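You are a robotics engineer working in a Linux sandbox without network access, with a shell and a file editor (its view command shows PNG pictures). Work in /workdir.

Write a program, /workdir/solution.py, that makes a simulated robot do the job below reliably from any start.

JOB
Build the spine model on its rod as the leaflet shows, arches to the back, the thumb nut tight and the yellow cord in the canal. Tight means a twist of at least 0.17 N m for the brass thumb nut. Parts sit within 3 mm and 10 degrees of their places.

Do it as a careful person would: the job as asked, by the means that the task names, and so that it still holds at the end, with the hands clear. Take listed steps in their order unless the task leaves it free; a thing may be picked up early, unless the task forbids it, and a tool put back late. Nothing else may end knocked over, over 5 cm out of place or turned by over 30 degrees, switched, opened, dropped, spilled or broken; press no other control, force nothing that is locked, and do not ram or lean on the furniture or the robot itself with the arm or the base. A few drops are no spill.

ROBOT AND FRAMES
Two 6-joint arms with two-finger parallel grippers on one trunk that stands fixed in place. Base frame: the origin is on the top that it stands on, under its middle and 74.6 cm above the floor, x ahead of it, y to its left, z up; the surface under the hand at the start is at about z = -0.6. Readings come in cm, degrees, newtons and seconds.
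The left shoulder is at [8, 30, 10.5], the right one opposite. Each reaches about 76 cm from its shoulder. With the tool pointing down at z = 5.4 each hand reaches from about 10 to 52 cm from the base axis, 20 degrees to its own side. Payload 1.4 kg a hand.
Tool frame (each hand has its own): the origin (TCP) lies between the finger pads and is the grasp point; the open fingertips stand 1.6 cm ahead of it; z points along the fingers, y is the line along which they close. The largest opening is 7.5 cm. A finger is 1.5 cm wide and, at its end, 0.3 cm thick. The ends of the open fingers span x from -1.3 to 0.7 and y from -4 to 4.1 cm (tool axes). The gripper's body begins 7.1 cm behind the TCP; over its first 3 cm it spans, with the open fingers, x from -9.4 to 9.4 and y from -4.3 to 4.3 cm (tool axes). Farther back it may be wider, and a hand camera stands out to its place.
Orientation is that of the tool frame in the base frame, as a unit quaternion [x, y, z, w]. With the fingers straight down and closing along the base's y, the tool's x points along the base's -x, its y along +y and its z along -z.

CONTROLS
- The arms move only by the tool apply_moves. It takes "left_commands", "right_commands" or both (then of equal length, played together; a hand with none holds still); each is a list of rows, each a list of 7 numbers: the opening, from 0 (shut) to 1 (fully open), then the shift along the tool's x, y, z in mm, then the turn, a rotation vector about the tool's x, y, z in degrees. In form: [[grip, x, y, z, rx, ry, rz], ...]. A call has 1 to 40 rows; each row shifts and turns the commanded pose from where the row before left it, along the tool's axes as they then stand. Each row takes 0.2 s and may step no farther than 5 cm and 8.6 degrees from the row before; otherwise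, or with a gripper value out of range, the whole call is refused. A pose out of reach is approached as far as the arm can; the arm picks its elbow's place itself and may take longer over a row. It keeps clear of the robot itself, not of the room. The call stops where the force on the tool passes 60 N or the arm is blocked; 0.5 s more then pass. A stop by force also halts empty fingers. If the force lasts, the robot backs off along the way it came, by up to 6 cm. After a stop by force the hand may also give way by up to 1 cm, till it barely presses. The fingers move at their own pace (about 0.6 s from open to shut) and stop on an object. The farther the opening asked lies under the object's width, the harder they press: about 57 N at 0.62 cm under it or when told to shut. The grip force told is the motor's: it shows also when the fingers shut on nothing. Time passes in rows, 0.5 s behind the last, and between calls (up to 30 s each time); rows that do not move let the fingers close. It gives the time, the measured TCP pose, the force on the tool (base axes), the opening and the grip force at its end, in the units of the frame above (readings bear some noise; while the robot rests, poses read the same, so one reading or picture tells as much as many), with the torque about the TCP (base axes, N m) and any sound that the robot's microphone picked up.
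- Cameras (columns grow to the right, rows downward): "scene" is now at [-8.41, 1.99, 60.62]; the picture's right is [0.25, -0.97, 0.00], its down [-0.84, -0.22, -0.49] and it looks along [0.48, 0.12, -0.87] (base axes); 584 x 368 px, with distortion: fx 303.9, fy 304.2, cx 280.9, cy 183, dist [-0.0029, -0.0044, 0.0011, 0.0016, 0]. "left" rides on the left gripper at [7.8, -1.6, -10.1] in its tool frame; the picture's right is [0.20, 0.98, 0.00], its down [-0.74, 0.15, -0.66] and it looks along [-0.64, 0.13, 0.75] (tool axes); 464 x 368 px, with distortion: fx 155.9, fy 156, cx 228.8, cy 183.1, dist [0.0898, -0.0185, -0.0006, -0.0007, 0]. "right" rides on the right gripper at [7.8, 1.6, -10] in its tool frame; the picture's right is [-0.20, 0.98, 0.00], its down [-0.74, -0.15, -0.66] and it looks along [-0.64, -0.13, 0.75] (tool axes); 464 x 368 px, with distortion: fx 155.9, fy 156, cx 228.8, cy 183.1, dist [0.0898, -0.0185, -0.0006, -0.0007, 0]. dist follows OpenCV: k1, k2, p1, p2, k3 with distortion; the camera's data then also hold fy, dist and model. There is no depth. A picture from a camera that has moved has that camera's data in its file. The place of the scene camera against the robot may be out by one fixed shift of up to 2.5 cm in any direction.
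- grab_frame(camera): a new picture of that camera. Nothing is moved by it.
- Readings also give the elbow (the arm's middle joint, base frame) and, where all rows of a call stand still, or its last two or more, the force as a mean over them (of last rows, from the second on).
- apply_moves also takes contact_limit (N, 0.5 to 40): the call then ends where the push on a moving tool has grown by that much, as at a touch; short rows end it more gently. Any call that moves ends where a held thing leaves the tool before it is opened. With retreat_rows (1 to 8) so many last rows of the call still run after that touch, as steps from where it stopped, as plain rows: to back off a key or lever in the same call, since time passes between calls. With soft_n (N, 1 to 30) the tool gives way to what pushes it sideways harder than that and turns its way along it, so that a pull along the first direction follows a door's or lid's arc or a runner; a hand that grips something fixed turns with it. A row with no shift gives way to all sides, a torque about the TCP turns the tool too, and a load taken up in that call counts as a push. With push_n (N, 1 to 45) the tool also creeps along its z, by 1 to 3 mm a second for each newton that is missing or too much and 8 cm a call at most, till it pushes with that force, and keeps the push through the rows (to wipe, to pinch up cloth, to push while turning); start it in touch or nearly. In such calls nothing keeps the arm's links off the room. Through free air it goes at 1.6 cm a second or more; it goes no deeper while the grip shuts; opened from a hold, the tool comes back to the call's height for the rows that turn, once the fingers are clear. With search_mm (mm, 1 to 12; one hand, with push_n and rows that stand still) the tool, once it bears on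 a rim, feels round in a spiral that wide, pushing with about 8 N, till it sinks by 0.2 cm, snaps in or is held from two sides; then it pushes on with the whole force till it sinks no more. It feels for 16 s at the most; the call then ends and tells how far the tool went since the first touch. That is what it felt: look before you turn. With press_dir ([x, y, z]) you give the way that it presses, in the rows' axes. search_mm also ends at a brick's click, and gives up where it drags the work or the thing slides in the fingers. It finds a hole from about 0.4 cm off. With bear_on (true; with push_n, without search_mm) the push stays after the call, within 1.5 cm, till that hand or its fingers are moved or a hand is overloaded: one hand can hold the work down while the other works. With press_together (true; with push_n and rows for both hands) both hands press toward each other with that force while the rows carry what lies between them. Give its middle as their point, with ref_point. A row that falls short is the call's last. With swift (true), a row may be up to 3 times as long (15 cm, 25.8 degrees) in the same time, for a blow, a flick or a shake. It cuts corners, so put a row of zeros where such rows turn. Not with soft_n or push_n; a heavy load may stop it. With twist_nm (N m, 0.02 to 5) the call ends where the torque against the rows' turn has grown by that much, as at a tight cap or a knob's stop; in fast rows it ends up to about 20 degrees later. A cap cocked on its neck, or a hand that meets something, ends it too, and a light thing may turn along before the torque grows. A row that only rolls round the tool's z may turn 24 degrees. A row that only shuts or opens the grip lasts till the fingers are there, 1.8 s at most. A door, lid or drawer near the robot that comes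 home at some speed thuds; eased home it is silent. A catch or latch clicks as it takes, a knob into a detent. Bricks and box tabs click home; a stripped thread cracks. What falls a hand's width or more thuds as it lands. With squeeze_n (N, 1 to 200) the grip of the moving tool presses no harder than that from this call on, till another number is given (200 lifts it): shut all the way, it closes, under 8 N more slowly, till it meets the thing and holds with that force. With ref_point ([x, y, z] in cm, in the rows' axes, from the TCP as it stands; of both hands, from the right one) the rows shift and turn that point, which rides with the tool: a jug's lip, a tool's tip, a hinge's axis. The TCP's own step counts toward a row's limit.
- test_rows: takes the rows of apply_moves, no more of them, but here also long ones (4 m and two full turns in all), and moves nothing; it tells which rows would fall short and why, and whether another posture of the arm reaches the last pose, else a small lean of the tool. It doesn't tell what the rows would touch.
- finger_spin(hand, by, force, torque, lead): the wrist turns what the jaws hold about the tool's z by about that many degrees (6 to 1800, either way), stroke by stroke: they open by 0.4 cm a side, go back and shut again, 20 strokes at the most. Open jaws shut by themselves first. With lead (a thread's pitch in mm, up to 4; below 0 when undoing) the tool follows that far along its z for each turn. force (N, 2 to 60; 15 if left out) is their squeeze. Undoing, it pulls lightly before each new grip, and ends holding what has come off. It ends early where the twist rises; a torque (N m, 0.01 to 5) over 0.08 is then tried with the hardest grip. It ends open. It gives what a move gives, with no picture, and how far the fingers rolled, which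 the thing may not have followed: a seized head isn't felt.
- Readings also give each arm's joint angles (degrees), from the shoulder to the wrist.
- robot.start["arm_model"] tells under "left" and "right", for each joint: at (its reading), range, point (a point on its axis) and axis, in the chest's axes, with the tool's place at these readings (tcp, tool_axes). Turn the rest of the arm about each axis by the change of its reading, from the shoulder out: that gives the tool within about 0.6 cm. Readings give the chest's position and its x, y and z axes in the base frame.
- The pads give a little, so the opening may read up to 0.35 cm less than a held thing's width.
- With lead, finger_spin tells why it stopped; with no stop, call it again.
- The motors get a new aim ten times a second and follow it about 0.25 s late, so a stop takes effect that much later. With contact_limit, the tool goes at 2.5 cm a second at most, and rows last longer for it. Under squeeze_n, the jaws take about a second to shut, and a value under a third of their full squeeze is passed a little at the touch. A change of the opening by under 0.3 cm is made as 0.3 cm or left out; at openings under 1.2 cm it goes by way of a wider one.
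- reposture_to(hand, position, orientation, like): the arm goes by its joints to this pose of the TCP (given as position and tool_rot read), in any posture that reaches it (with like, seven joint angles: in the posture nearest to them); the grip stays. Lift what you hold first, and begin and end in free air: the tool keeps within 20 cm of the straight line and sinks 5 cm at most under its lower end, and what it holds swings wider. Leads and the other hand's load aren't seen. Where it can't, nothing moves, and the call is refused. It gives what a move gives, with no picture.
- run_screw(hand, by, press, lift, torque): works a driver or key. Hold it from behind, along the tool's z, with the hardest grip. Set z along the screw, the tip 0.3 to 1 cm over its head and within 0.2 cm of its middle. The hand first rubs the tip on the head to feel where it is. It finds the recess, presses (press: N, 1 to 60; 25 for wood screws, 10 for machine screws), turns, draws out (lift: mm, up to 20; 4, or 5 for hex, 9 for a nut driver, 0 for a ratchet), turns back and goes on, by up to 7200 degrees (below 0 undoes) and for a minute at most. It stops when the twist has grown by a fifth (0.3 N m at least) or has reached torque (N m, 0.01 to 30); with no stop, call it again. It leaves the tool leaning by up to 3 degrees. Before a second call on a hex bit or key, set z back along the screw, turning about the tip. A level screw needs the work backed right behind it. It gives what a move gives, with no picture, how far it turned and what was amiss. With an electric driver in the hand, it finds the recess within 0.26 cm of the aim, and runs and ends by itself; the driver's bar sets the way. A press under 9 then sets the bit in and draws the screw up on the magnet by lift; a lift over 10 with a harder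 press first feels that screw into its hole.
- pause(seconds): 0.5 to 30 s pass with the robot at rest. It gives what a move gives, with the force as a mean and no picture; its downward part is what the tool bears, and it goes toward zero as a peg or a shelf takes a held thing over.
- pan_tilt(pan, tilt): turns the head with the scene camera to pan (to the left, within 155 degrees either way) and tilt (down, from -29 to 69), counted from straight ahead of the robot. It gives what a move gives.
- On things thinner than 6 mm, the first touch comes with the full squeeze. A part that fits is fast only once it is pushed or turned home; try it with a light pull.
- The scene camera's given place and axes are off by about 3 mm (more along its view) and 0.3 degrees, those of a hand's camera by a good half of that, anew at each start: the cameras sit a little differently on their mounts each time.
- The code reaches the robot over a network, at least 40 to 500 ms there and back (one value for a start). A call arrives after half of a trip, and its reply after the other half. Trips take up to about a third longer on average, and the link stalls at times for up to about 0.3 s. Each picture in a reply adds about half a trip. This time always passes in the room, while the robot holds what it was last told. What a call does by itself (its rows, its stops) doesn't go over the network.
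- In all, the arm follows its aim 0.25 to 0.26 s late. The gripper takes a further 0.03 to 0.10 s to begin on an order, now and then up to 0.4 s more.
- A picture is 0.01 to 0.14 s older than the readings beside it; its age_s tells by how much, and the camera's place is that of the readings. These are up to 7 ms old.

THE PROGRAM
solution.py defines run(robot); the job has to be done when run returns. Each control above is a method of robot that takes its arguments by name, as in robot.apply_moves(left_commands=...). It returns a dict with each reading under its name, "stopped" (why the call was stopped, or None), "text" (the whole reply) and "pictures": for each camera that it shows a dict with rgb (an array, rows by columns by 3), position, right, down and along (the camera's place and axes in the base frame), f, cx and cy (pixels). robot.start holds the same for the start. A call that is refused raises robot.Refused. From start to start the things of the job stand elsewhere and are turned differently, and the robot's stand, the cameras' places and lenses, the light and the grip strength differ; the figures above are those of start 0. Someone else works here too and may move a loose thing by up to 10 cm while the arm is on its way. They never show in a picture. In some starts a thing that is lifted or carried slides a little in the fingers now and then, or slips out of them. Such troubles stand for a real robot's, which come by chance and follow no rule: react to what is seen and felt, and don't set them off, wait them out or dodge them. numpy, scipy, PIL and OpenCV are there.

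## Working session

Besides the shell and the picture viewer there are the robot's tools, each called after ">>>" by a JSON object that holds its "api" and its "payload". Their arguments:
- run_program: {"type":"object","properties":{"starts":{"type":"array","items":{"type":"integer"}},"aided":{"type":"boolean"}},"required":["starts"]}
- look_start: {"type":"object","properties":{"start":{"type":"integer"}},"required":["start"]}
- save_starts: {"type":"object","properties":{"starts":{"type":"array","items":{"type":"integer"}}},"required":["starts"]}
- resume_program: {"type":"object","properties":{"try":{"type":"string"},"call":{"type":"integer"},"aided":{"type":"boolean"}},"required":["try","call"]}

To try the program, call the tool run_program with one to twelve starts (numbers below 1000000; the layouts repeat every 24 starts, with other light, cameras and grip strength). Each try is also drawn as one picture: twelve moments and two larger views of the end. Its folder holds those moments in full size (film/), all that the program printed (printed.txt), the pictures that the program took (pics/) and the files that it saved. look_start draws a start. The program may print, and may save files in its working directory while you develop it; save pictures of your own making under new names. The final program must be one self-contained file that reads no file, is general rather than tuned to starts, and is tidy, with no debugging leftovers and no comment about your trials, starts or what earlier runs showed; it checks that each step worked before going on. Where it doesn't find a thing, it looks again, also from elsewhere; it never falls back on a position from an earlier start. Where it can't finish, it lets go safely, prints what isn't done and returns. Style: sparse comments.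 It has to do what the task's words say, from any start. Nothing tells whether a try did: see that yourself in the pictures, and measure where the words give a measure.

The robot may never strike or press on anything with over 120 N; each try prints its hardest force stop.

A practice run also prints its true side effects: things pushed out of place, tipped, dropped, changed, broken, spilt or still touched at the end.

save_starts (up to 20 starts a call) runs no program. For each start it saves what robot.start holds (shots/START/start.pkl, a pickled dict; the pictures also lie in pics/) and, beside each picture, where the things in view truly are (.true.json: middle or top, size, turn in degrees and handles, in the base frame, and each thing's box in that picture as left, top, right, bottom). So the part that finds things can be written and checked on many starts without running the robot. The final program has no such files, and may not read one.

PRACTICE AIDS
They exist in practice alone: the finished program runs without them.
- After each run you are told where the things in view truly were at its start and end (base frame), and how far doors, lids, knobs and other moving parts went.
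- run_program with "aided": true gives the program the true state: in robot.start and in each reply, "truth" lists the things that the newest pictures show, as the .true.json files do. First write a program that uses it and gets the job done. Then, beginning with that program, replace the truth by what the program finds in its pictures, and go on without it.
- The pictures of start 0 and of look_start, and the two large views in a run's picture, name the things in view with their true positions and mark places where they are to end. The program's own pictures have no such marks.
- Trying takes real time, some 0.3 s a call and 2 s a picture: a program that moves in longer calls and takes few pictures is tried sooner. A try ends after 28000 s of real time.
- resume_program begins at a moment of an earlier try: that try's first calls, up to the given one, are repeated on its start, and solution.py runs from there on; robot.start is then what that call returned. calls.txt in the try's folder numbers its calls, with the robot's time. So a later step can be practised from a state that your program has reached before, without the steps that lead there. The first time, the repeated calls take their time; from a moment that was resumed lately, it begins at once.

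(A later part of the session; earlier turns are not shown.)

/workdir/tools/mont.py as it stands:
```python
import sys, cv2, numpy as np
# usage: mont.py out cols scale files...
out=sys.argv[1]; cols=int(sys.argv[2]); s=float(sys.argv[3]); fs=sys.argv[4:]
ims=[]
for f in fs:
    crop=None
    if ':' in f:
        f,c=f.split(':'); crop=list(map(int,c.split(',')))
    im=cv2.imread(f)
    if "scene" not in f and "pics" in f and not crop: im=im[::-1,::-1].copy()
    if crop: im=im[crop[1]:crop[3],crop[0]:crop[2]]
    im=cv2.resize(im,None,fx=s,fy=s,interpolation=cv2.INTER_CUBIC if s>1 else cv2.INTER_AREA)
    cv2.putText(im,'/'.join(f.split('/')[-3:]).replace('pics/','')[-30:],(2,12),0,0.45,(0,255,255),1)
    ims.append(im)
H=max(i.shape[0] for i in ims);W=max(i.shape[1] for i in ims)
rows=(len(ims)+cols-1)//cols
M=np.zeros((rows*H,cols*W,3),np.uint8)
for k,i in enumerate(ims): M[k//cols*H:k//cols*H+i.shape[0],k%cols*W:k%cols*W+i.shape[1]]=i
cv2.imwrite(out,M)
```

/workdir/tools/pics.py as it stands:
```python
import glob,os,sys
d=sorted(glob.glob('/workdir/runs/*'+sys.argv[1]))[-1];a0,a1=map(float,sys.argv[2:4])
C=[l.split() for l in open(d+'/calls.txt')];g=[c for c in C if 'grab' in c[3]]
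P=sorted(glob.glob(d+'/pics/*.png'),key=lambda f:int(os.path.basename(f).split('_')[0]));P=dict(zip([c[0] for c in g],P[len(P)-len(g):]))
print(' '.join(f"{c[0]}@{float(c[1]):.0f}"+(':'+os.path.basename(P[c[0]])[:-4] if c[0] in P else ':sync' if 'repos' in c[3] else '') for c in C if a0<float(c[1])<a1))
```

View /workdir/runs/059_start230/film.png

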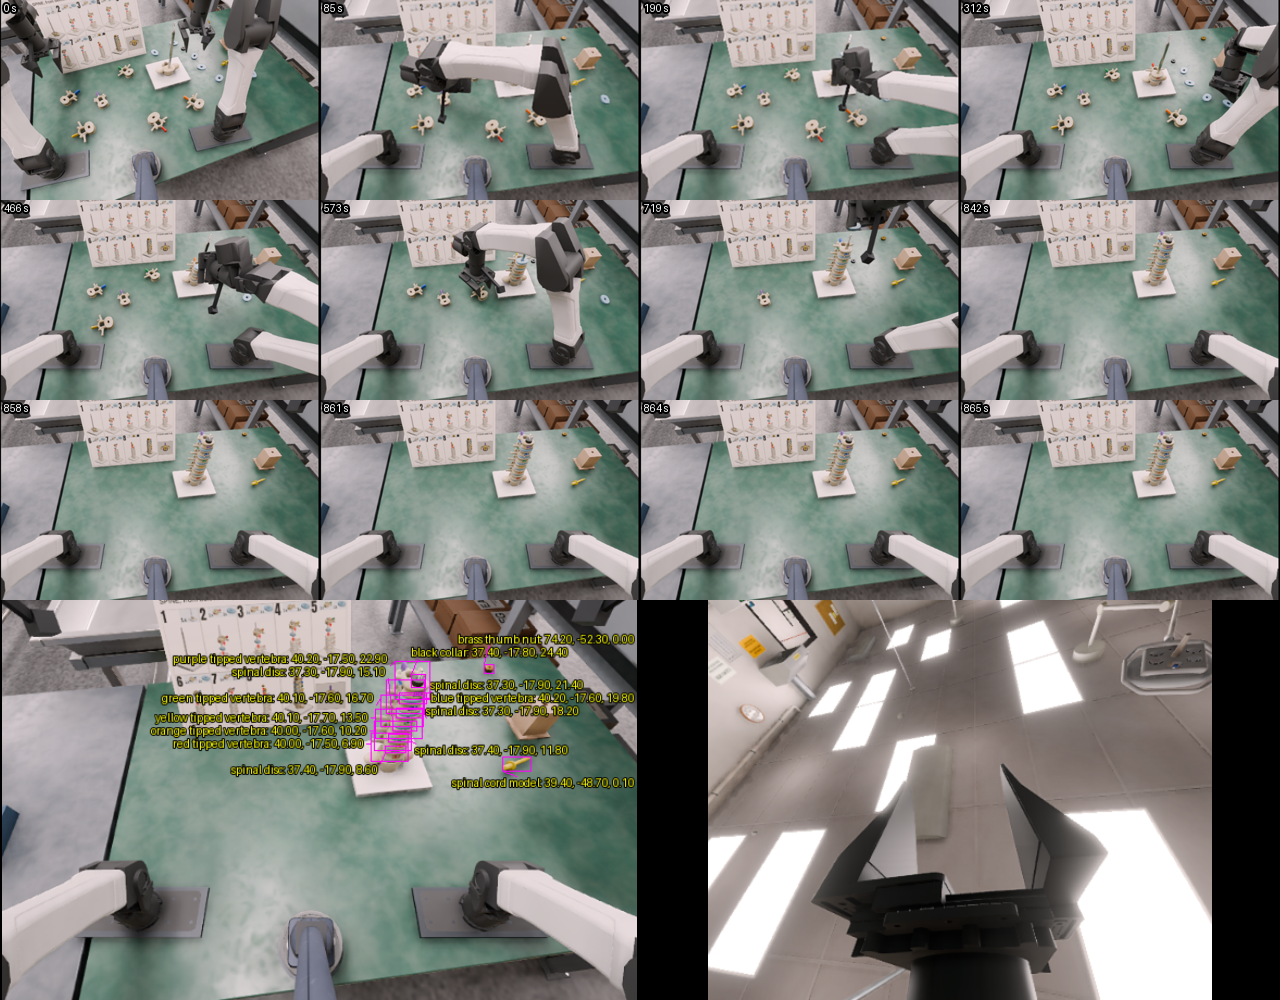

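```bash
cd /workdir && python3 tools/pics.py 059_start230 790 870; python3 tools/miss.py 059_start230; cat tools/miss.py; python3 tools/mont.py /tmp/a.png 2 1.5 runs/059_start230/pics/{510_right,522_right,507_scene,519_scene}.png; cat src/d_arm.py
```

```text
454@790 455@792 456@793 457@794 458@796 459@797 460@799 461@800 462@801 463@803 464@804 465@806 466@806 467@808 468@809 469@811 470@812 471@813 472@815 473@816 474@818 475@819 476@820 477@821 478@822 479@822:507_scene 480@825:sync 481@830 482@830:510_right 483@831 484@832 485@833 486@834 487@835 488@836:sync 489@837 490@842 491@842:519_scene 492@845:sync 493@849 494@849:522_right 495@849:523_scene 496@851 497@852:sync 498@856 499@856:527_scene 500@856:528_scene 501@858:529_scene 502@858:530_scene 503@860:531_scene 504@860:532_scene 505@862:533_scene 506@862:534_scene 507@863:535_scene 508@864:536_scene 509@865:537_scene 510@865:538_scene
import glob,os,sys
# find recoveries: "mv sync mv scene" patterns
for r in sys.argv[1:]:
    d=sorted(glob.glob('/workdir/runs/*'+r))[-1]
    C=[l.split() for l in open(d+'/calls.txt')];g=[c for c in C if 'grab' in c[3]]
    P=sorted(glob.glob(d+'/pics/*.png'),key=lambda f:int(os.path.basename(f).split('_')[0]));P=dict(zip([c[0] for c in g],P[len(P)-len(g):]))
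    s=''.join('S' if 'scene' in P.get(c[0],'') else 'H' if c[0] in P else 'y' if 'repos' in c[3] else 'm' for c in C)
    import re
    for m in re.finditer('H(m+)ymS(y?m+H)',s):
        print(r,C[m.start()][:2],len(m[1]),*[os.path.basename(P[C[i][0]]) for i in range(m.start(),m.end()) if C[i][0] in P])


def straight(start, end, step=1.5, angle=4.0):
    """Poses along a straight move, without the first."""
    shift, twist = end[0] - start[0], to_rotvec(end[1] @ start[1].T)
    t = np.linspace(0, 1, int(max(norm(shift) / step, norm(twist) / angle)) + 2)[1:, None]
    return start[0] + t * shift, from_rotvec(t * twist) @ start[1]


class Arm:
    """Drives one arm along joint paths and makes up for the friction in its joints."""

    FRICTION = np.array([0.2, 0.42, 0.4, 0.42, 0.3, 0.36])
    STIFFNESS = np.array([80, 80, 80, 10, 10, 10])
    SPAN = 7.5

    def __init__(self, robot, side):
        self.robot, self.side = robot, side
        self.chain = Chain(robot.start, side)
        self.q, self.play, self.grip, self.lost = None, 0.0, 1.0, False
        self.read(robot.start)
        self.aim = self.goal = self.q
        self.bias, self.middle = np.zeros(3), np.zeros(3)

    def read(self, reply):
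        q = np.array(reply[self.side + "_joint angles"], float)[JOINTS]
        p = self.chain.nominal(q + np.eye(7, 6, -1) * 0.1)[0]
        slope = (p[1:] - p[0]) * 10
        q += slope @ np.linalg.solve(slope.T @ slope + 0.12 * np.eye(3), reply[self.side + "_position"] - p[0])
        if self.q is not None:
            self.play = np.clip(self.play + (q[0] - self.q[0]) / 0.12, -1, 1)
        self.q, self.reply = q, reply
        self.lost |= "left the tool" in (reply.get("stopped") or "")
        self.opening = reply[self.side + "_opening"]

    def pose(self):
        return self.chain.pose(self.q, self.play)

    def target(self):
        return self.chain.pose(self.goal)

    def sync(self):
        """Make the robot's commanded pose the one that the arm stands in."""
        self.aim = self.goal = self.q
        p, rot = self.chain.nominal(self.q)
        try:
            self.read(self.robot.reposture_to(hand=self.side, position=p.tolist(),
                                              orientation=Rotation.from_matrix(rot).as_quat().tolist()))
        except self.robot.Refused:
            pass

    def rows(self, path):
        p, rot = self.chain.nominal(np.vstack([self.aim, path]))
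        back = np.swapaxes(rot[:-1], 1, 2)
        return np.c_[np.full(len(back), self.grip), 10 * apply(back, np.diff(p, axis=0)), to_rotvec(back @ rot[1:])]

    def send(self, path, **options):
        rows = self.rows(path)
        pieces = np.maximum(norm(rows[:, 1:4]) / 48, norm(rows[:, 4:]) / 8.3).astype(int) + 1
        path = np.vstack([np.linspace(a, b, n + 1)[1:] for a, b, n in zip([self.aim, *path], path, pieces)])
        for first in range(0, len(path), 40):
            part = path[first:first + 40]
            self.read(self.robot.apply_moves(**{self.side + "_commands": self.rows(part).tolist()}, **options))
            self.aim = part[-1]
            short = any(words in self.reply["text"] for words in ("out of reach", "would meet"))
            if short or self.reply["stopped"]:
                why = self.reply["stopped"] or "fell short"
                self.sync()
                raise (Knock if "force" in why or "blocked" in why else Trouble)(f"the {self.side} arm stopped: {why}")

    def follow(self, path, **options):
        lead = self.FRICTION * np.clip(np.diff(np.vstack([self.q, path]), axis=0) / 0.1, -1, 1)
        self.goal = path[-1]
        self.send(path + lead, **options)

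    def line(self, p, rot=None, step=1.5, **options):
        start = self.target()
        path = self.chain.joints(*straight(start, (p, start[1] if rot is None else rot), step))
        if self.chain.room(path).min() < 0:
            raise Trouble("out of the arm's reach")
        self.follow(path, **options)

    def sweep(self, corners):
        """The postures, one for each row, from where the arm is through these corners."""
        path = [self.goal]
        for corner in corners:
            p, rot = self.chain.nominal(np.linspace(path[-1], corner, 21))
            turns = to_rotvec(rot[1:] @ np.swapaxes(rot[:-1], 1, 2))
            count = 20 * max(norm(np.diff(p, axis=0)).max() / 4.2, norm(turns).max() / 7.5)
            path += list(np.linspace(path[-1], corner, int(count) + 2)[1:])

    def shift(self, by, step=1.5):
        self.line(self.target()[0] + by, step=step)

    def lower(self, q):
        """Come down into a posture, with a stop just above it to take out the error."""
        path = self.chain.raised(q, [3.0, 1.8, 1.0, 0.4, 0.0])
        self.follow(path[:3])
        self.follow(path[3:] + np.clip(path[2] - self.q, -1.2, 1.2))

    def rise(self, height):
        self.follow(self.chain.raised(self.goal, height * np.array([0.15, 0.4, 0.7, 1.0])))

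    def hover(self, point, rot, offset, tolerance):
        """Bring the tool's point offset onto point, repeating one approach from above till it lands well."""
        for _ in range(5):
            path = self.chain.joints(point - rot @ offset + self.bias + np.outer([1.5, 0.8, 0.3, 0], UP), rot)
            path[0] -= [0.5, 0, 0, 0, 0.8, 0.8]
            self.follow(path)
            error = point - self.carried(offset)
            self.bias = np.clip(self.bias + 0.8 * error, -0.7, 0.7)
            if norm(error * [1, 1, 0.4]) < tolerance:
                break

    def bear(self, q, point, force, torque):
        """Go to a posture while the hand, held fast, exerts this force at point and this torque."""
        p, rot = self.chain.pose(q + np.eye(7, 6, -1))
        axes = to_rotvec(rot[1:] @ rot[0].T)
        levers = (np.degrees(p[1:] - p[0]) + np.cross(axes, point - p[0])) / 100
        self.follow([q + np.degrees((levers @ force + axes @ torque) / self.STIFFNESS)])
        self.goal = q

    def carried(self, offset):
        p, rot = self.pose()
        return p + rot @ offset

    def jaws(self, width, **options):
        self.grip, self.lost = min(width / self.SPAN, 1.0), False
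        self.send(self.aim[None], **options)

    def view(self):
        picture = self.robot.grab_frame(camera=self.side)["pictures"][self.side]
        return View(picture, self.chain, self.q, self.play, self.opening)
```

View /tmp/a.png

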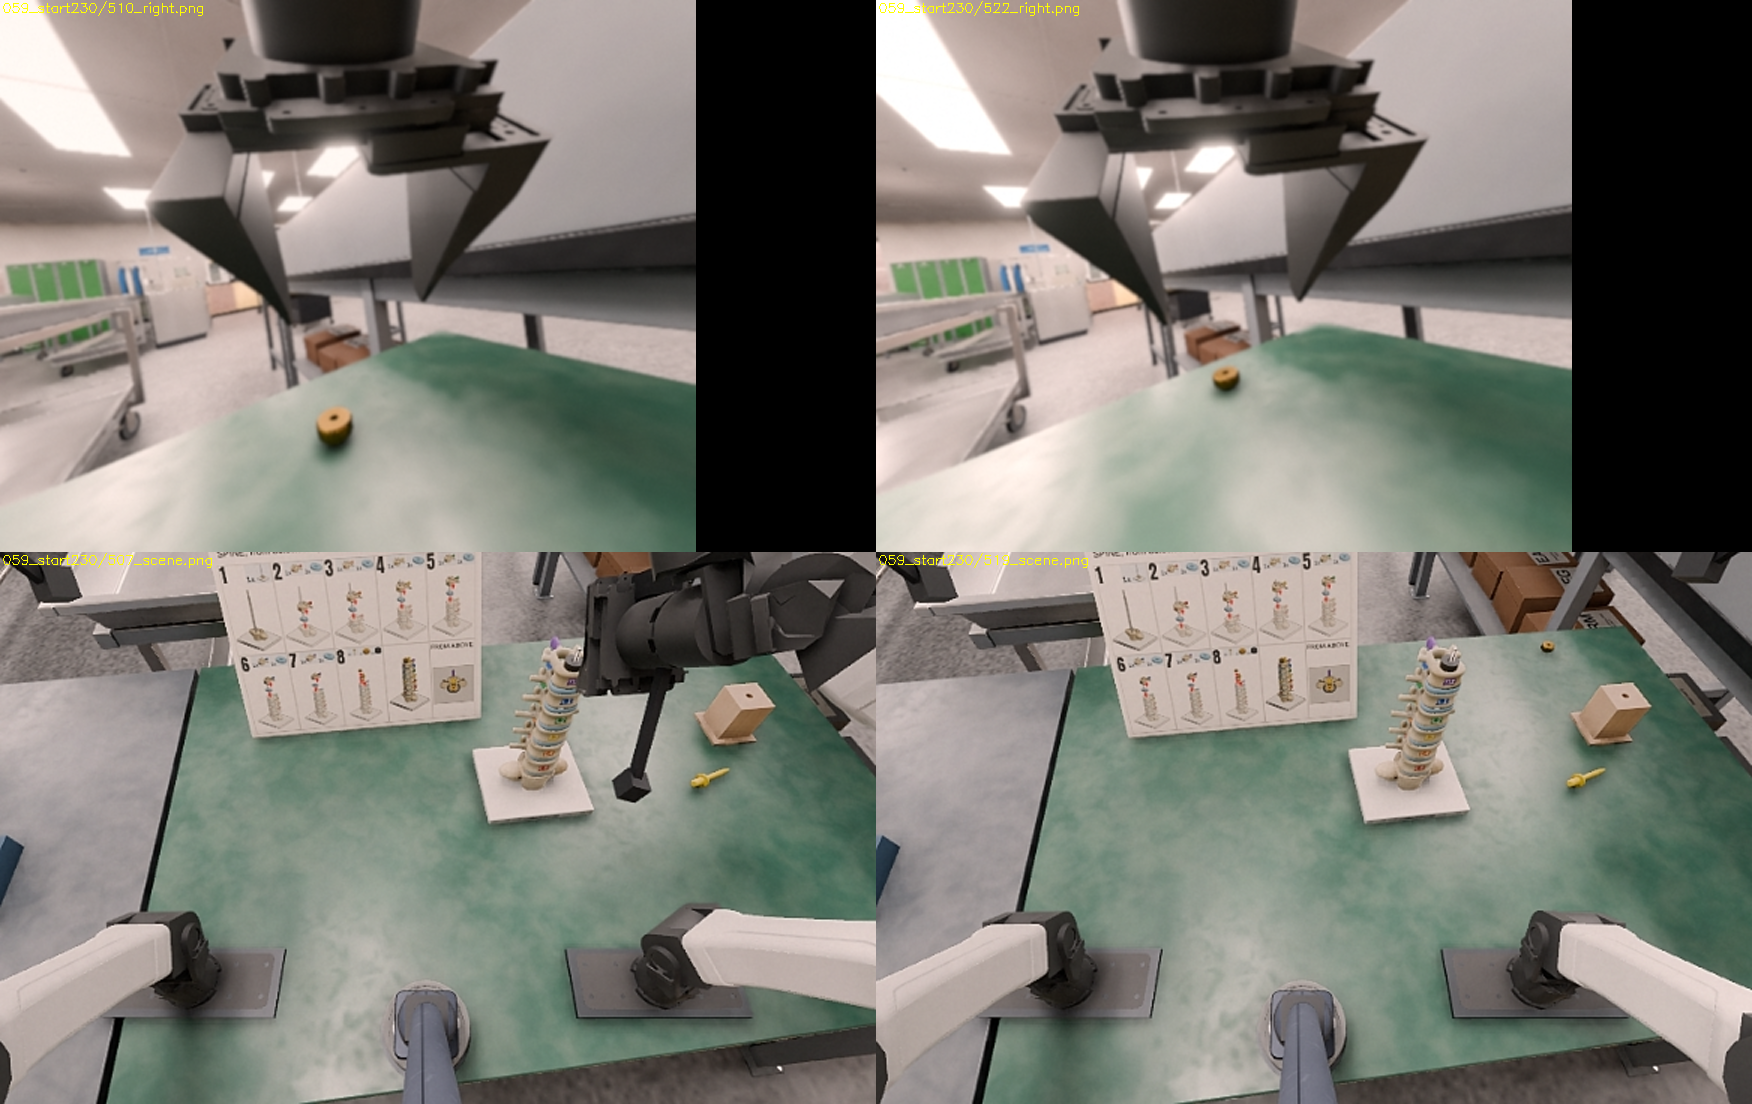

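```bash
cd /workdir && cat src/h_rig.py dbg.py x12.py
```

```text
PARK = np.array([0.0, -35, 90, 20, 90, 0])


class Rig:
    """Both arms and the cameras: moves through free air and keeps the world up to date."""

    def __init__(self, robot):
        self.robot, self.head = robot, Head()
        self.arms = [Arm(robot, side) for side in ("left", "right")]
        self.calibration = Calibration([arm.chain for arm in self.arms] + [self.head])
        self.world = self.held = None
        self.failed = []
        self.rng = np.random.default_rng(1)

    def balls(self, arm, q):
        body = Body(arm.chain, Arm.SPAN)
        return np.c_[body.centres(q), body.radii]

    def other(self, arm):
        return self.arms[arm is self.arms[0]]

    def gaps(self, arm, q, blocks, opening=Arm.SPAN):
        """Clearance at each posture, with the other arm parked."""
        gaps, possible = np.full(q.shape[:-1], -9.0), arm.chain.room(q) > 2
        if possible.any():
            gaps[possible] = Body(arm.chain, opening).clearance(q[possible], blocks, self.balls(self.other(arm), PARK))
        return gaps

    def mistrust(self, arm, q):
        return sum(8.0 * (abs(q - bad).max(-1) < 14) for owner, bad in self.failed if owner is arm)

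    def travel(self, arm, goal, alone=True):
        other = self.other(arm)
        if alone:
            self.park(other)
        load = self.held.balls() if self.held and self.held.grip.arm is arm else None
        body, others = Body(arm.chain, max(arm.opening, arm.grip * Arm.SPAN), load), self.balls(other, other.q)
        blocks = [b for b in self.world.obstacles() if b[-1] > 2.7]
        ends = np.array([arm.goal, goal])

        def gap(q):
            return np.minimum(body.clearance(q, blocks, others), body.height(q) - 2.0)

        def free(q):
            apart = abs(q[:, None] - ends).max(-1)
            trusted = (apart.min(-1) < 30) | (self.mistrust(arm, q) == 0)
            return trusted & (gap(q) > np.minimum(margin, (at_ends + margin / 30 * apart).min(-1)))

        at_ends = gap(ends) - 0.3
        for margin in (2.5, 1.0):
            corners = route(arm.chain, *ends, free)
            if corners:
                return self.swing(arm, arm.sweep(corners))
        raise Trouble("no free way for the arm")

    def swing(self, arm, path):
        """Follow a path; where the arm is stopped, note the place and go back."""
        try:
            arm.follow(path[1:])
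        except Trouble as trouble:
            p = arm.pose()[0]
            if isinstance(trouble, Knock):
                self.world.knocks.append(block(p, p[2] + 10, radius=6))
            if not arm.lost:
                self.failed.append((arm, arm.q))
                arm.follow(path[abs(path - arm.q).max(1).argmin()::-1])
            raise

    def park(self, arm):
        if abs(arm.q - PARK).max() > 3:
            self.travel(arm, PARK, alone=False)

    def rest(self):
        for arm in self.arms:
            self.park(arm)

    def fold(self, arm):
        """Draw the hand in over its own base and raise it, before anything is known of the table."""
        arm.sync()
        yaw = bearing(arm.pose()[0] - arm.chain.base)
        near = arm.chain.base * [1, 1, 0] + 20 * heading(yaw)
        corners = [arm.chain.joints(near + z * UP, attitude(yaw, tilt)) for z, tilt in ((16, 0), (32, 55))]
        arm.follow(arm.sweep(corners + [PARK])[1:])

    def masked(self, view, arms):
        balls = np.vstack([self.balls(arm, arm.q) for arm in arms])
        view.robot = frame_blocks(arms[0].chain, 12.0), balls * [1, 1, 1, 1.25]
        return view

    def scene(self, pan=None, tilt=58):
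        if pan is not None:
            self.robot.pan_tilt(pan=pan, tilt=tilt)
        return self.masked(View(self.robot.grab_frame(camera="scene")["pictures"]["scene"], self.head), self.arms)

    def shot(self, arm, q):
        if not self.held:
            arm.grip = 1.0
        self.travel(arm, q)
        return self.masked(arm.view(), [self.other(arm)])

    def tour(self, arm, postures):
        views, left = [], list(postures)
        while left:
            try:
                views.append(self.shot(arm, left.pop(int(abs(left - arm.q).max(1).argmin()))))
            except Trouble as trouble:
                print(f"A view is left out: {trouble}")
        return views

    def lookouts(self, arm, count, low, high):
        """Random free postures: bearing toward the other arm, reach, height, turn, tilt and lean."""
        way, reach, z, yaw, tilt, lean = self.rng.uniform(low, high, (count, 6)).T
        way = -arm.chain.mirror * way
        p = arm.chain.base * [1, 1, 0] + heading(way) * reach[:, None] + np.outer(z, UP)
        q = arm.chain.joints(p, attitude(way + yaw, tilt) @ turn(0, lean))
        return q[(self.gaps(arm, q, self.world.obstacles()) > 5) & (Body(arm.chain, Arm.SPAN).height(q) > 9)]

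    def survey(self):
        for arm in self.arms:
            self.fold(arm)
        views = [self.scene(pan) for pan in (40, -40, 0)]
        self.world = World(views)
        self.world.search(views)
        if set(FIXTURES) & set(self.world.missing()):
            views += [self.scene(*way) for way in ((20, 45), (-20, 66), (5, 58))]
            self.world.search(views, 0.55)
        if not self.world.all("stand"):
            raise Trouble("the stand is not in sight")
        return views

    def dance(self, arm, count):
        """Pictures from postures that differ as much as they can."""
        q = self.lookouts(arm, 500, (-20, 20, 11, -75, -10, -20), (65, 45, 26, 75, 50, 20))
        chosen = list(q[:1])
        while len(chosen) < min(count, len(q)):
            chosen.append(q[norm((q[:, None] - chosen) * [1, 1, 1, 1, 1, 0.5]).min(1).argmax()])
        return self.tour(arm, chosen)

    def calibrate(self, views, radii):
        for view in views:
            self.calibration.add(view)
        error = self.calibration.solve()
        for radius in radii:
            self.calibration.mark(self.world.review(self.calibration.views, radius))
            error = self.calibration.solve()
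        for arm in self.arms:
            own = [v for v in self.calibration.views if v.owner is arm.chain and v.opening > Arm.SPAN - 0.2]
            arm.middle[1] = finger_middle(own) if own else 0
        return error

    def hidden(self, eyes, points):
        """Whether something tall stands between the eyes and the points."""
        blocks = [b for b in self.world.blocks() + frame_blocks(self.arms[0].chain) if b[-1] > 2.7]
        return np.min([block_distance(points + t * (eyes - points), blocks) for t in np.linspace(0, 1, 12)], 0) < 1

    def eye(self, arm):
        return np.array([7.8, -1.6 * arm.chain.mirror, -10.05])

    def look(self, arm, thing, near, earlier):
        """A close, steep picture of the thing from a posture like near, along another line than the earlier ones."""
        sights = unit(np.array([(-0.25, 0, 1), (-0.53, 0, 1), (-0.25, 0.55, 1), (-0.25, -0.55, 1)]))
        grid = np.meshgrid(np.arange(0, 360, 15), (-15, 0, 15, 30, 45, 60), range(len(sights)), (17, 20, 25, 32))
        yaw, tilt, sight, distance = (a.ravel() for a in grid)
        rot = attitude(yaw, tilt)
        rays = apply(rot, sights[sight])
        eyes = thing.p + UP - rays * distance[:, None]
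        q = arm.chain.joints(eyes - rot @ self.eye(arm), rot)
        good = ((self.gaps(arm, q, self.world.obstacles()) > 1.8) & (Body(arm.chain, Arm.SPAN).height(q) > 3.6)
                & (rays[:, 2] < -0.4))
        cost = (distance / rays[:, 2] ** 2 + 0.2 * abs(q - near).max(1) + 40 * self.hidden(eyes, thing.p + UP)
                + 10 * abs(sights[sight, 1]) + 3 * self.mistrust(arm, q)
                + sum(60 * (rays @ unit(thing.p - v.p) > 0.88) for v in earlier))
        if not good.any():
            raise Trouble(f"no view of the {thing.kind}")
        arm.sync()
        return self.shot(arm, q[good][cost[good].argmin()])

    def outlooks(self, arm, cells):
        """Many free postures, each with how well it would show each of the cells."""
        q = self.lookouts(arm, 5000, (-115, 15, 12, -110, -30, -30), (115, 60, 34, 110, 45, 30))[:900]
        p, rot = arm.chain.pose(q)
        eyes = p + rot @ self.eye(arm)
        rays = cells - eyes[:, None]
        seen = (apply(unit(rays), rot @ [-0.42, 0, 0.91]) > 0.87) * (unit(rays)[..., 2] < -0.55) * np.minimum(32 / norm(rays), 1) ** 2
        i, k = seen.nonzero()
        seen[i, k] *= ~self.hidden(eyes[i], cells[k])
        return list(zip(seen, itertools.repeat(arm), q))

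    def explore(self):
        """Look with the hands at the least seen places on the table till all parts are found."""
        cells = vec(np.arange(-36, 37, 3), np.arange(-57, 58, 3)[:, None], 0.5).reshape(-1, 3)
        cells = cells @ turn(2, self.world.yaw).T + self.world.middle
        self.rest()
        views, unseen, options = [self.scene()], np.ones(len(cells)), []
        for _ in range(16):
            view = views[-1]
            self.world.search([view], SURE)
            if not self.world.lacking():
                return
            mask = cv2.erode(self.world.mask(view, *self.world.parts()), np.ones((13, 13)), borderValue=0)
            shown = cv2.remap(mask, view.project(cells)[None].astype(np.float32), None, cv2.INTER_NEAREST)[0]
            unseen *= 1 - 0.9 * shown * (unit(view.p - cells)[:, 2] > 0.45)
            options = options or [option for arm in self.arms for option in self.outlooks(arm, cells)]
            seen, arm, q = max(options, key=lambda option: option[0] @ unseen)
            unseen *= 1 - 0.5 * seen
            views += self.tour(arm, [q])
        self.world.search(views, 0.56)


import pickle,time,traceback
np.set_printoptions(suppress=True,precision=2,linewidth=220)
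PICS=[];TRUTH=[];MOV=[];NOW=[0];JOB=[]
def say(*a):print(f'{NOW[0]:.0f}',*[round(float(x),2) if isinstance(x,(float,np.floating)) else x for x in a],flush=True)
class Spy:
    def __init__(s,r):s.r=r;s.start=r.start;s.Refused=r.Refused;s.n=0;TRUTH.append((0,r.start.get('truth') or []))
    def __getattr__(s,k):
        def call(**kw):
            s.n+=1;d=getattr(s.r,k)(**kw);NOW[0]=d.get('clock',NOW[0])
            if d.get('truth') and k=='grab_frame':TRUTH.append((NOW[0],d['truth']))
            d['yaws']=[next((t['yaw'] for t in d.get('truth') or [] if n in t['name']),np.nan) for n in('nut','purple','spine stand')]
            d['stack']=[t for t in d.get('truth') or [] if t['centre'][2]>4.5 and any(n in t['name'] for n in('disc','vert','collar','nut'))]
            if k!='grab_frame':
                MOV.append((s.n,k,kw,{a:b for a,b in d.items() if a not in('pictures','text','truth')}))
                extra=[l for l in d['text'].split('\n') if l and not l.startswith(('clock','left_','right_','chest','head','left joints','right joints'))]
                if extra and k=='apply_moves' or d['stopped']:say('  !!',s.n,d['stopped'],extra)
            return d
        return call
_view=View.__init__
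def _v(s,picture,owner,q=None,play=0.0,opening=0.0):
    _view(s,picture,owner,q,play,opening);j=JOB[0];s.index=len(PICS)
    PICS.append(dict(pic=dict(picture,rgb=cv2.imencode('.png',picture['rgb'])[1]),side='scene' if q is None else 'left' if owner.mirror>0 else 'right',q=q,play=play,opening=opening,t=NOW[0],qs=[a.q for a in j.arms],cal=owner.cal.copy()))
View.__init__=_v
def true(kind,p):
    c=[t for t in TRUTH[-1][1] if kind in t['name'].split() and 'holder' not in t['name']]
    if c:t=min(c,key=lambda t:norm(t['centre']-p));return np.array(t['centre']),t['yaw'],t.get('tilt')
def save(j):pickle.dump(dict(cals=[o.cal for o in j.calibration.owners],things=[vars(t) for t in j.world.things],middle=j.world.middle,yaw=j.world.yaw,top=j.top,mids=[a.middle for a in j.arms],builder=j.builder and j.builder.side,n=j.robot.n),open(f'S{j.robot.n}.pkl','wb'))
def hook(cls,name,after=None,before=None):
    f=getattr(cls,name)
    def g(s,*a,**k):
        if before:before(s,*a)
        r=f(s,*a,**k)
        if after:after(s,r,*a)
        return r
    setattr(cls,name,g)
def things(s):return ' '.join(f'{t.kind[:3]}({t.p[0]:.0f},{t.p[1]:.0f}){t.score:.2f}' for t in s.world.things)+f' missing {s.world.missing()}'
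hook(Rig,'__init__',lambda s,r,*a:JOB.append(s))
hook(Rig,'survey',lambda s,r:say('survey',things(s)))
hook(Rig,'calibrate',lambda s,r,*a:say('cal',r*156,len(s.calibration.pairs),len(s.calibration.marks),*[a.middle[1] for a in s.arms]))
hook(Rig,'explore',lambda s,r:say('explored',things(s)),lambda s:say('explore',s.world.missing()))
hook(Builder,'prepare',lambda s,r:say('prepared',s.builder.side,s.stand.p,s.stand.yaw,things(s)))
hook(Handler,'inspect',lambda s,r,t,g,a:say(' look',len(PICS)-1,t.kind,r,t.p[:2],(t.p-s._p)[:2],t.yaw,t.score,true(t.kind,t.p)),lambda s,t,*a:setattr(s,'_p',t.p))
hook(Handler,'pick',lambda s,r,t,g:say(' pick',t.kind,g.arm.side,g.twist,g.tilt,'open',g.arm.opening,'off',s.held.offset-g.pose(t.p,t.yaw)[1].T@(t.p-g.pose(t.p,t.yaw)[0])))
hook(Handler,'put',lambda s,r,p,y:say(' put',p[:2],y))
hook(Arm,'hover',lambda s,r,p,rot,off,tol:say('  hover',s.robot.n-s._n,'at',(s.carried(off)-JOB[0].stand.p)@turn(2,JOB[0].stand.yaw),'err',p-s.carried(off),'bias',s.bias),lambda s,*a:setattr(s,'_n',s.robot.n))
hook(Builder,'slide',lambda s,r,z:say('  seat',(s.builder.carried(s.held.offset)-s.stand.p)@turn(2,s.stand.yaw),s.top,s.builder.reply[s.builder.side+'_ft_force']))
for _n in('mount','tighten','lay_cord'):hook(Builder,_n,None,lambda s,*a,n=_n:(say('==',n,*a[:1],'call',s.robot.n),save(s)))
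_run=run
def main(robot):_run(robot)
def run(robot):
    try:main(Spy(robot))
    except Exception:print(traceback.format_exc())
    say('end',time.process_time())
    pickle.dump(dict(pics=PICS,truth=TRUTH,mov=MOV,start={k:v for k,v in robot.start.items() if k!='pictures'}),open('D.pkl','wb'));print(' '*3000)

_loc=locate
def locate(v,m,g,*a):
    r=_loc(v,m,g,*a)
    if a==(11,):say('  track',g.kind,g.p[:2],r.p[:2],r.score)
    if a==(11,32) and r.score>.6 and (norm(r.p-g.p)>.8 or abs(r.yaw-g.yaw)>2):say('  stand',(r.p-g.p)[:2],r.yaw-g.yaw,r.score)
    return r
hook(Builder,'find_rod',lambda s,r:say('rod',s.stand.p,s.stand.p-s._p),lambda s:setattr(s,'_p',s.stand.p.copy()))
hook(Builder,'snug',lambda s,r,*a:say('snug',max(r)))
hook(Builder,'probe',lambda s,r,p,rot,off,*a:say('  probe',r,(p-s.stand.p)@turn(2,s.stand.yaw),(s.builder.carried(off)-s.stand.p)@turn(2,s.stand.yaw)))
hook(Builder,'gauge',lambda s,r,*a:say('gauge',r))
def after(s,r,*a):
    s.builder.view()
    if not a:say('final',*[(t['name'][:9],t['centre'],t['yaw'],t.get('tilt')) for t in TRUTH[-1][1] if any(n in t['name'] for n in('cord model','nut','purple'))])
hook(Builder,'mount',after);hook(Builder,'lay_cord',after)
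def traced(n):
    f=getattr(Builder,n)
    def g(s,*a):
        try:return f(s,*a)
        except Trouble:raise
        except Exception:print(traceback.format_exc());raise
    setattr(Builder,n,g)
for _n in('prepare','mount','tighten','lay_cord','recover','rest'):traced(_n)

def trial(j,t,g,alike,touch):
    arm=g.arm
    if not j.inspect(t,g,alike) and (t not in j.world.things or not j.inspect(t,g,alike)):say('X nolook',t.kind);return
    t.yaw+=alike;before=true(t.kind,t.p);low=np.nan
    if touch:
        arm.grip=min(g.opening/7.5,1);j.descend(arm,g.joints(t.p,t.yaw))
        def tip():
            p,r=arm.pose();return p[2]+1.6*r[2,2]-abs(r[2])@[.7,g.opening/2+.3,0]
        arm.shift(-(tip()+1.0)*UP,step=.3);low=tip();arm.rise(5)
    p,yaw=t.p.copy(),t.yaw;ok=True;n=len(MOV)
    try:j.pick(t,g)
    except Trouble as e:ok=False
    op=arm.opening
    d=[m[3] for m in MOV[n:] if 'squeeze_n' in m[2]]
    err=(arm.chain.pose(np.array(MOV[[m[3] is d[0] for m in MOV].index(True)-1][3][arm.side+'_joint angles'])[JOINTS])[0]-g.pose(p,yaw)[0])@turn(2,yaw+g.twist) if d else None
    try:
        if ok:j.put(p,yaw)
        else:j.recover()
    except Trouble as e:say('X',e);j.recover()
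    j.failed.clear();arm.view();aft=true(t.kind,p)
    say('X',t.kind,arm.side[0],'r%.0f'%norm((p-arm.chain.base)[:2]),'tw',g.twist,'tilt',g.tilt,'OK' if ok else 'MISS','op %.2f/%.2f'%(op,g.width),'touch %.2f'%low,'err',err,'moved',*(((aft[0]-before[0])@turn(2,yaw+g.twist),wrap(aft[1]-before[1])) if aft and before else ()))
def main(robot):
    j=Builder(robot);j.prepare();todo=[]
    for t in j.world.parts():
        pl=j.plan(t,False) if family(t.kind) in('disc','vertebra') else None
        if pl:todo.append((10*abs(wrap(pl[0].twist,90))+norm((t.p-pl[0].arm.chain.base)[:2]),t,pl))
    for _,t,(g,a,s) in sorted(todo,key=lambda x:-x[0])[:6]:
        try:trial(j,t,g,a,True)
        except Trouble as e:say('X',e);j.recover()
    for kind,twists in(('disc',(15,30,45,60,75)),('vertebra',(12,25))):
        for tw in twists:
            for tilt in(0,44,-20):
                j.rest();j.refresh();C=[]
                for t in j.world.parts():
                    if family(t.kind)==kind:
                        for arm in j.arms:
                            for s in(tw,-tw,180+tw,180-tw):
                                g=Grip(arm,t.kind,s,tilt);C.append((j.effort(t,g,t.p,np.array([t.yaw]))[0],t,g))
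                e,t,g=min(C,key=lambda c:c[0])
                try:trial(j,t,g,0,False)
                except Trouble as e:say('X',e);j.recover()
    j.rest()
```

```bash
cd /workdir && cat src/a_geom.py src/b_space.py
```

```text
import itertools

import cv2
import numpy as np
from scipy import fft, ndimage
from scipy.optimize import linear_sum_assignment
from scipy.spatial.transform import Rotation

UP = np.array([0.0, 0.0, 1.0])
JOINTS = [0, 1, 3, 4, 5, 6]


def norm(v):
    return np.linalg.norm(v, axis=-1)


def unit(v):
    return v / norm(v)[..., None]


def wrap(angle, period=360.0):
    return (angle + period / 2) % period - period / 2


def vec(x, y, z):
    return np.stack(np.broadcast_arrays(x, y, z), -1).astype(float)


def heading(angle):
    return vec(np.cos(np.radians(angle)), np.sin(np.radians(angle)), 0)


def bearing(v):
    return np.degrees(np.arctan2(v[..., 1], v[..., 0]))


def apply(rot, v):
    return (rot @ np.asarray(v, float)[..., None])[..., 0]


def turn(axis, angle):
    a = np.radians(angle)
    i, j = (axis + 1) % 3, (axis + 2) % 3
    rot = np.zeros(np.shape(a) + (3, 3))
    rot[..., axis, axis] = 1
    rot[..., i, i] = rot[..., j, j] = np.cos(a)
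    rot[..., j, i] = np.sin(a)
    rot[..., i, j] = -np.sin(a)
    return rot


def from_rotvec(degrees):
    return Rotation.from_rotvec(degrees, degrees=True).as_matrix()


def to_rotvec(rot):
    return Rotation.from_matrix(rot).as_rotvec(degrees=True)


def attitude(yaw, tilt):
    """Tool axes with the fingers raised by tilt from straight down toward the heading yaw."""
    return turn(2, yaw) @ turn(1, 180.0 - np.asarray(tilt))


class Chain:
    """Kinematics of one arm, as read from the motors and as calibrated by its camera."""

    # base turn, base shift, joint offsets, sag, play of the first joint, camera turn, camera shift
    SPREAD = np.array([1, 1.5, 1, 1, .7, .7, 1, 1, 2.5, 2, 2, .1, .15, .3, .5, .1,
                       .2, .2, .2, .15, .15, .15])

    def __init__(self, start, side):
        model = start["arm_model"][side]
        points = np.array(model["point"])[JOINTS] + start["chest position"]
        axes = np.array(model["axis"])[JOINTS]
        at = np.array(model["at"])[JOINTS]
        self.low, self.high = np.array(model["range"])[JOINTS].T
        self.mirror = -np.sign(axes[0, 2])
        self.base = vec(*points[0, :2], points[1, 2])
        fore = points[3] - points[2]
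        self.crank = at[1] + at[2] - np.degrees(np.arccos(unit(fore)[2]))
        self.links = norm(np.array([points[1] - self.base, points[2] - points[1], fore,
                                    np.cross(points[4] - points[3], axes[4])]))
        self.hand = np.zeros(3)
        wrist, rot = self.nominal(at)
        self.hand = rot.T @ (np.add(model["tcp"], start["chest position"]) - wrist)
        self.cal = np.zeros(len(self.SPREAD))

    def skeleton(self, q):
        """Shoulder, elbow and both wrist points, and the tool's axes."""
        yaw = -self.mirror * q[..., 0]
        pitch = np.cumsum(q[..., 1:4], -1) - [0, self.crank, 0]
        out = heading(yaw)[..., None, :]
        a = np.radians(np.concatenate([np.full_like(q[..., :1], 90), pitch], -1))[..., None]
        points = self.base + np.cumsum(self.links[:, None] * (np.sin(a) * out + np.cos(a) * UP), -2)
        rot = (turn(2, yaw) @ turn(1, pitch[..., 2]) @ turn(0, self.mirror * (90 - q[..., 4]))
               @ turn(2, -self.mirror * q[..., 5]))
        return points, rot

    def nominal(self, q):
        points, rot = self.skeleton(q)
        return points[..., 3, :] + apply(rot, self.hand), rot

    def nominal_joints(self, p, rot):
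        wrist = p - apply(rot, self.hand) - self.base
        yaw = bearing(wrist)
        local = turn(2, -yaw) @ rot
        pitch = np.degrees(np.arctan2(local[..., 0, 2], local[..., 2, 2])) % 360
        local = turn(1, -pitch) @ local
        swing = np.degrees(np.arctan2(-local[..., 1, 2], local[..., 2, 2]))
        roll = np.degrees(np.arctan2(-local[..., 0, 1], local[..., 0, 0]))
        offset, upper, fore, drop = self.links
        r = norm(wrist[..., :2]) - offset - drop * np.sin(np.radians(pitch))
        z = wrist[..., 2] - drop * np.cos(np.radians(pitch))
        bend = np.arccos(np.clip((r * r + z * z - upper ** 2 - fore ** 2) / (2 * upper * fore), -1, 1))
        q2 = np.degrees(np.arctan2(r, z) - np.arctan2(fore * np.sin(bend), upper + fore * np.cos(bend)))
        q3 = np.degrees(bend) + self.crank
        m = self.mirror
        return np.stack([-m * yaw, q2, q3, pitch - q2 - q3, 90 - m * swing, -m * roll], -1)

    def joint_error(self, q, cal):
        points, rot = self.skeleton(q)
        yaw = -self.mirror * q[..., 0]
        reach = np.sum((points - self.base) * heading(yaw)[..., None, :], -1)
        levers = np.diff(reach, axis=-1) * [0.33, 0.22, 0.13]
        levers[..., 2] += 0.9 * np.sum(rot[..., 2] * heading(yaw), -1)
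        error = np.zeros(q.shape)
        error[..., 1:] = cal[6:11]
        error[..., 1:4] += cal[11:14] * (np.cumsum(levers[..., ::-1], -1)[..., ::-1] - [6, 5, 0])
        error[..., 4] += cal[14] * self.mirror * np.sum(rot[..., 2] * heading(yaw + 90), -1)
        return error

    def pose(self, q, play=0.0, cal=None):
        cal = self.cal if cal is None else cal
        true = q + self.joint_error(q, cal)
        true[..., 0] += cal[15] * play
        p, rot = self.nominal(true)
        lean = from_rotvec(cal[:3])
        return apply(lean, p - self.base) + self.base + cal[3:6], lean @ rot

    def joints(self, p, rot):
        lean = from_rotvec(-self.cal[:3])
        true = self.nominal_joints(apply(lean, p - self.base - self.cal[3:6]) + self.base, lean @ rot)
        return true - self.joint_error(true - self.joint_error(true, self.cal), self.cal)

    def room(self, q):
        """Degrees left to the nearest joint limit, the stretched elbow or the wrist over the base."""
        limits = np.minimum(q - self.low, self.high - q).min(-1)
        wrist = np.sum((self.skeleton(q)[0][..., 3, :] - self.base) * heading(-self.mirror * q[..., 0]), -1)
        return np.min([limits, (q[..., 2] - self.crank - 12) / 2, 3 * (wrist - 4), 72 - abs(q[..., 4] - 90)], 0)

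    def raised(self, q, heights):
        """Postures straight above q or, at the edge of the reach, lifted by the shoulder alone."""
        p, rot = self.pose(q)
        if self.room(self.joints(p + 5 * UP, rot)) > 2:
            return self.joints(p + np.outer(heights, UP), rot)
        return q - np.outer(np.degrees(heights) / norm(p - self.base), np.eye(6)[1])


class Camera:
    """A pinhole camera with lens distortion at a pose."""

    def __init__(self, picture):
        self.rgb = picture["rgb"]
        self.matrix = np.array([[picture["f"], 0, picture["cx"]],
                                [0, picture.get("fy", picture["f"]), picture["cy"]], [0, 0, 1.0]])
        self.dist = np.array(picture.get("dist", np.zeros(5)), float)
        self.p = np.array(picture["position"], float)
        self.rot = Rotation.from_matrix(np.array([picture[k] for k in ("right", "down", "along")]).T).as_matrix()

    def project(self, points):
        local = (points - self.p) @ self.rot
        depth = np.maximum(local[..., 2], 0.1)
        x, y = local[..., 0] / depth, local[..., 1] / depth
        far = np.maximum(np.hypot(x, y) / 2, 1)
        x, y = x / far, y / far
        k1, k2, p1, p2 = self.dist[:4]
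        r = x * x + y * y
        gain = 1 + k1 * r + k2 * r * r
        xy = np.stack([x * gain + 2 * p1 * x * y + p2 * (r + 2 * x * x),
                       y * gain + 2 * p2 * x * y + p1 * (r + 2 * y * y)], -1)
        return xy * np.minimum(far, 5)[..., None] * np.diag(self.matrix)[:2] + self.matrix[:2, 2]

    def rays(self, pixels):
        """Unit rays in the camera's own axes."""
        xy = cv2.undistortPointsIter(np.array(pixels, float).reshape(-1, 1, 2), self.matrix, self.dist,
                                     None, None, (cv2.TERM_CRITERIA_COUNT, 20, 0))[:, 0]
        return unit(vec(*xy.T, 1))

    def on_plane(self, pixels, z):
        rays = self.rays(pixels) @ self.rot.T
        return self.p + rays * ((z - self.p[2]) / np.minimum(rays[:, 2:], -1e-3))


class Trouble(Exception):
    """A step did not go as planned; the caller may look again and retry."""


class Knock(Trouble):
    """The arm has met something hard."""


def block(centre, top, yaw=0.0, half=(0.0, 0.0), radius=0.0):
    """An upright obstacle: a rectangle with rounded corners that rises to top."""
    return [centre[0], centre[1], yaw, half[0], half[1], radius, top]


def block_distance(points, blocks):
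    x, y, yaw, a, b, radius, top = np.array(blocks, np.float32).T
    points = points.astype(np.float32)
    dx, dy = points[..., :1] - x, points[..., 1:2] - y
    c, s = np.cos(np.radians(yaw)), np.sin(np.radians(yaw))
    u, v = np.maximum(abs(c * dx + s * dy) - a, 0), np.maximum(abs(c * dy - s * dx) - b, 0)
    side, above = np.sqrt(u * u + v * v) - radius, points[..., 2:] - top
    outside = np.sqrt(np.maximum(side, 0) ** 2 + np.maximum(above, 0) ** 2)
    return (outside + np.minimum(np.maximum(side, above), 0)).min(-1)


def frame_blocks(chain, pole=75.0):
    frame = [block((0, 0), 3.5, radius=5.8), block((-2, 0), pole, half=(2, 0), radius=4.0)]
    for foot in (chain.base, chain.base * [1, -1, 1]):
        frame += [block(foot, 16.0, radius=7.0), block(foot, 2.6, half=(3.8, 10.2), radius=0.6)]
    return frame


def finger_balls(opening):
    half = opening / 2
    shape = [(0.0, 0.0, 1.0, 0.7), (-0.3, 0.3, 0.0, 0.9), (-1.0, 0.5, -1.0, 1.1),
             (-0.8, 0.9, -3.0, 1.3), (-3.0, 0.9, -3.0, 1.4),
             (-1.0, 1.2, -5.5, 1.7), (-4.2, 1.2, -5.5, 1.8), (-7.5, 1.2, -6.6, 1.7)]
    return np.array([(x, s * (half + y), z, r) for x, y, z, r in shape for s in (-1, 1)])


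def hand_balls(mirror):
    rails = [(x, y, -8.4, 1.8) for x in (-1.2, -4.4, -7.7) for y in (-3, 0, 3)]
    motor = [(-4.4, 0, -11.5, 3.2), (-4.4, 0, -16.0, 3.5)]
    camera = [(x, -mirror * y, -11.2, r) for x, y, r in ((0.5, 0.7, 0.9), (3, 1.0, 0.9), (5.5, 1.3, 0.9))]
    return np.array(rails + motor + camera + [(8.5, -mirror * 1.75, -11.0, 1.75)])


class Body:
    """An arm as a set of balls, the hand's first."""

    ARM_RADII = np.array([3.8, 4.6, 3.8, 3.5, 3.5, 4.5, 5.5, 4.2, 3.8, 3.8])

    def __init__(self, chain, opening, load=None):
        self.chain = chain
        self.load = np.zeros((0, 4)) if load is None else load
        self.tool = np.vstack([self.load, finger_balls(opening), hand_balls(chain.mirror)])
        self.radii = np.r_[self.tool[:, 3], self.ARM_RADII]

    def centres(self, q):
        p, rot = self.chain.pose(q)
        hand = p[..., None, :] + self.tool[:, :3] @ np.swapaxes(rot, -1, -2)
        shoulder, elbow, knuckle, wrist = np.moveaxis(self.chain.skeleton(q)[0], -2, 0)
        across = heading(90 - self.chain.mirror * q[..., 0])
        motor = wrist + 6.0 * np.cross(unit(wrist - knuckle), across)
        arm = ([motor] + [knuckle + t * (elbow - knuckle) for t in np.linspace(0, 1, 6)]
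               + [elbow + t * (shoulder - elbow) for t in (0.25, 0.5, 0.75)])
        return np.concatenate([hand, np.stack(arm, -2)], -2)

    def clearance(self, q, blocks, others=None):
        """The least gap to the table, the blocks, the robot's own frame and the other arm."""
        c, r, n = self.centres(q), self.radii, len(self.tool)
        free = block_distance(c, blocks) - r
        free[..., n + 1:] -= np.clip(free[..., n + 1:] - 0.1, 0, 1.5)
        gaps = [free.min(-1), (c[..., 2] - r)[..., len(self.load) + 6:].min(-1)]
        gaps.append((block_distance(c[..., :-3, :], frame_blocks(self.chain)) - r[:-3]).min(-1))
        gaps.append((norm(c[..., :n, None, :] - c[..., None, -6:, :]) - r[:n, None] - r[-6:]).min((-1, -2)) - 0.5)
        if others is not None:
            gaps.append((norm(c[..., ::2, None, :] - others[:, :3]) - r[::2, None] - others[:, 3]).min((-1, -2)) - 4)
        return np.where(self.chain.room(q) > 1, np.min(gaps, 0), -9)

    def height(self, q):
        return (self.centres(q)[..., 2] - self.radii).min(-1)


def between(a, b, step=2.0):
    return np.linspace(a, b, int(abs(b - a).max() / step) + 2)[1:]


def route(chain, start, goal, free):
    """Corners of a free path in joint space, from two trees that grow toward each other."""
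    rng = np.random.default_rng(0)
    weight = np.array([1, 1, 1, 0.6, 0.4, 0.3])

    def grow(tree, target):
        branch = min(tree, key=lambda b: norm((b[-1] - target) * weight))
        steps = between(branch[-1], target)
        good = np.cumprod(free(steps)).sum()
        reached = good == len(steps)
        if reached or good > 2:
            tree.append(branch + [steps[-1 if reached else good * 2 // 3]])
        return reached

    trees = [[start]], [[goal]]
    if grow(trees[0], goal):
        return [goal]
    for i in range(600):
        target = start + rng.uniform() * (goal - start) + rng.normal(0, rng.uniform(5, 45), 6)
        if i % 6 < 2:
            p, rot = chain.pose((start, goal)[i % 2])
            target = chain.joints(p + rng.uniform([-7, -7, 0], [7, 7, 14]), rot)
        grow(trees[i % 2], target)
        if grow(trees[1 - i % 2], trees[i % 2][-1][-1]):
            break
    else:
        return None
    corners = trees[0][-1] + trees[1][-1][-2::-1]
    for _ in range(2):
        points = np.vstack([corners[0]] + [between(a, b, 12) for a, b in zip(corners, corners[1:])])
        kept = [0]
        while kept[-1] < len(points) - 1:
            ahead = range(len(points) - 1, kept[-1] + 1, -1)
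            kept.append(next((k for k in ahead if free(between(points[kept[-1]], points[k])).all()), kept[-1] + 1))
        corners = list(points[kept[::-1]])
    return corners[1:]
```

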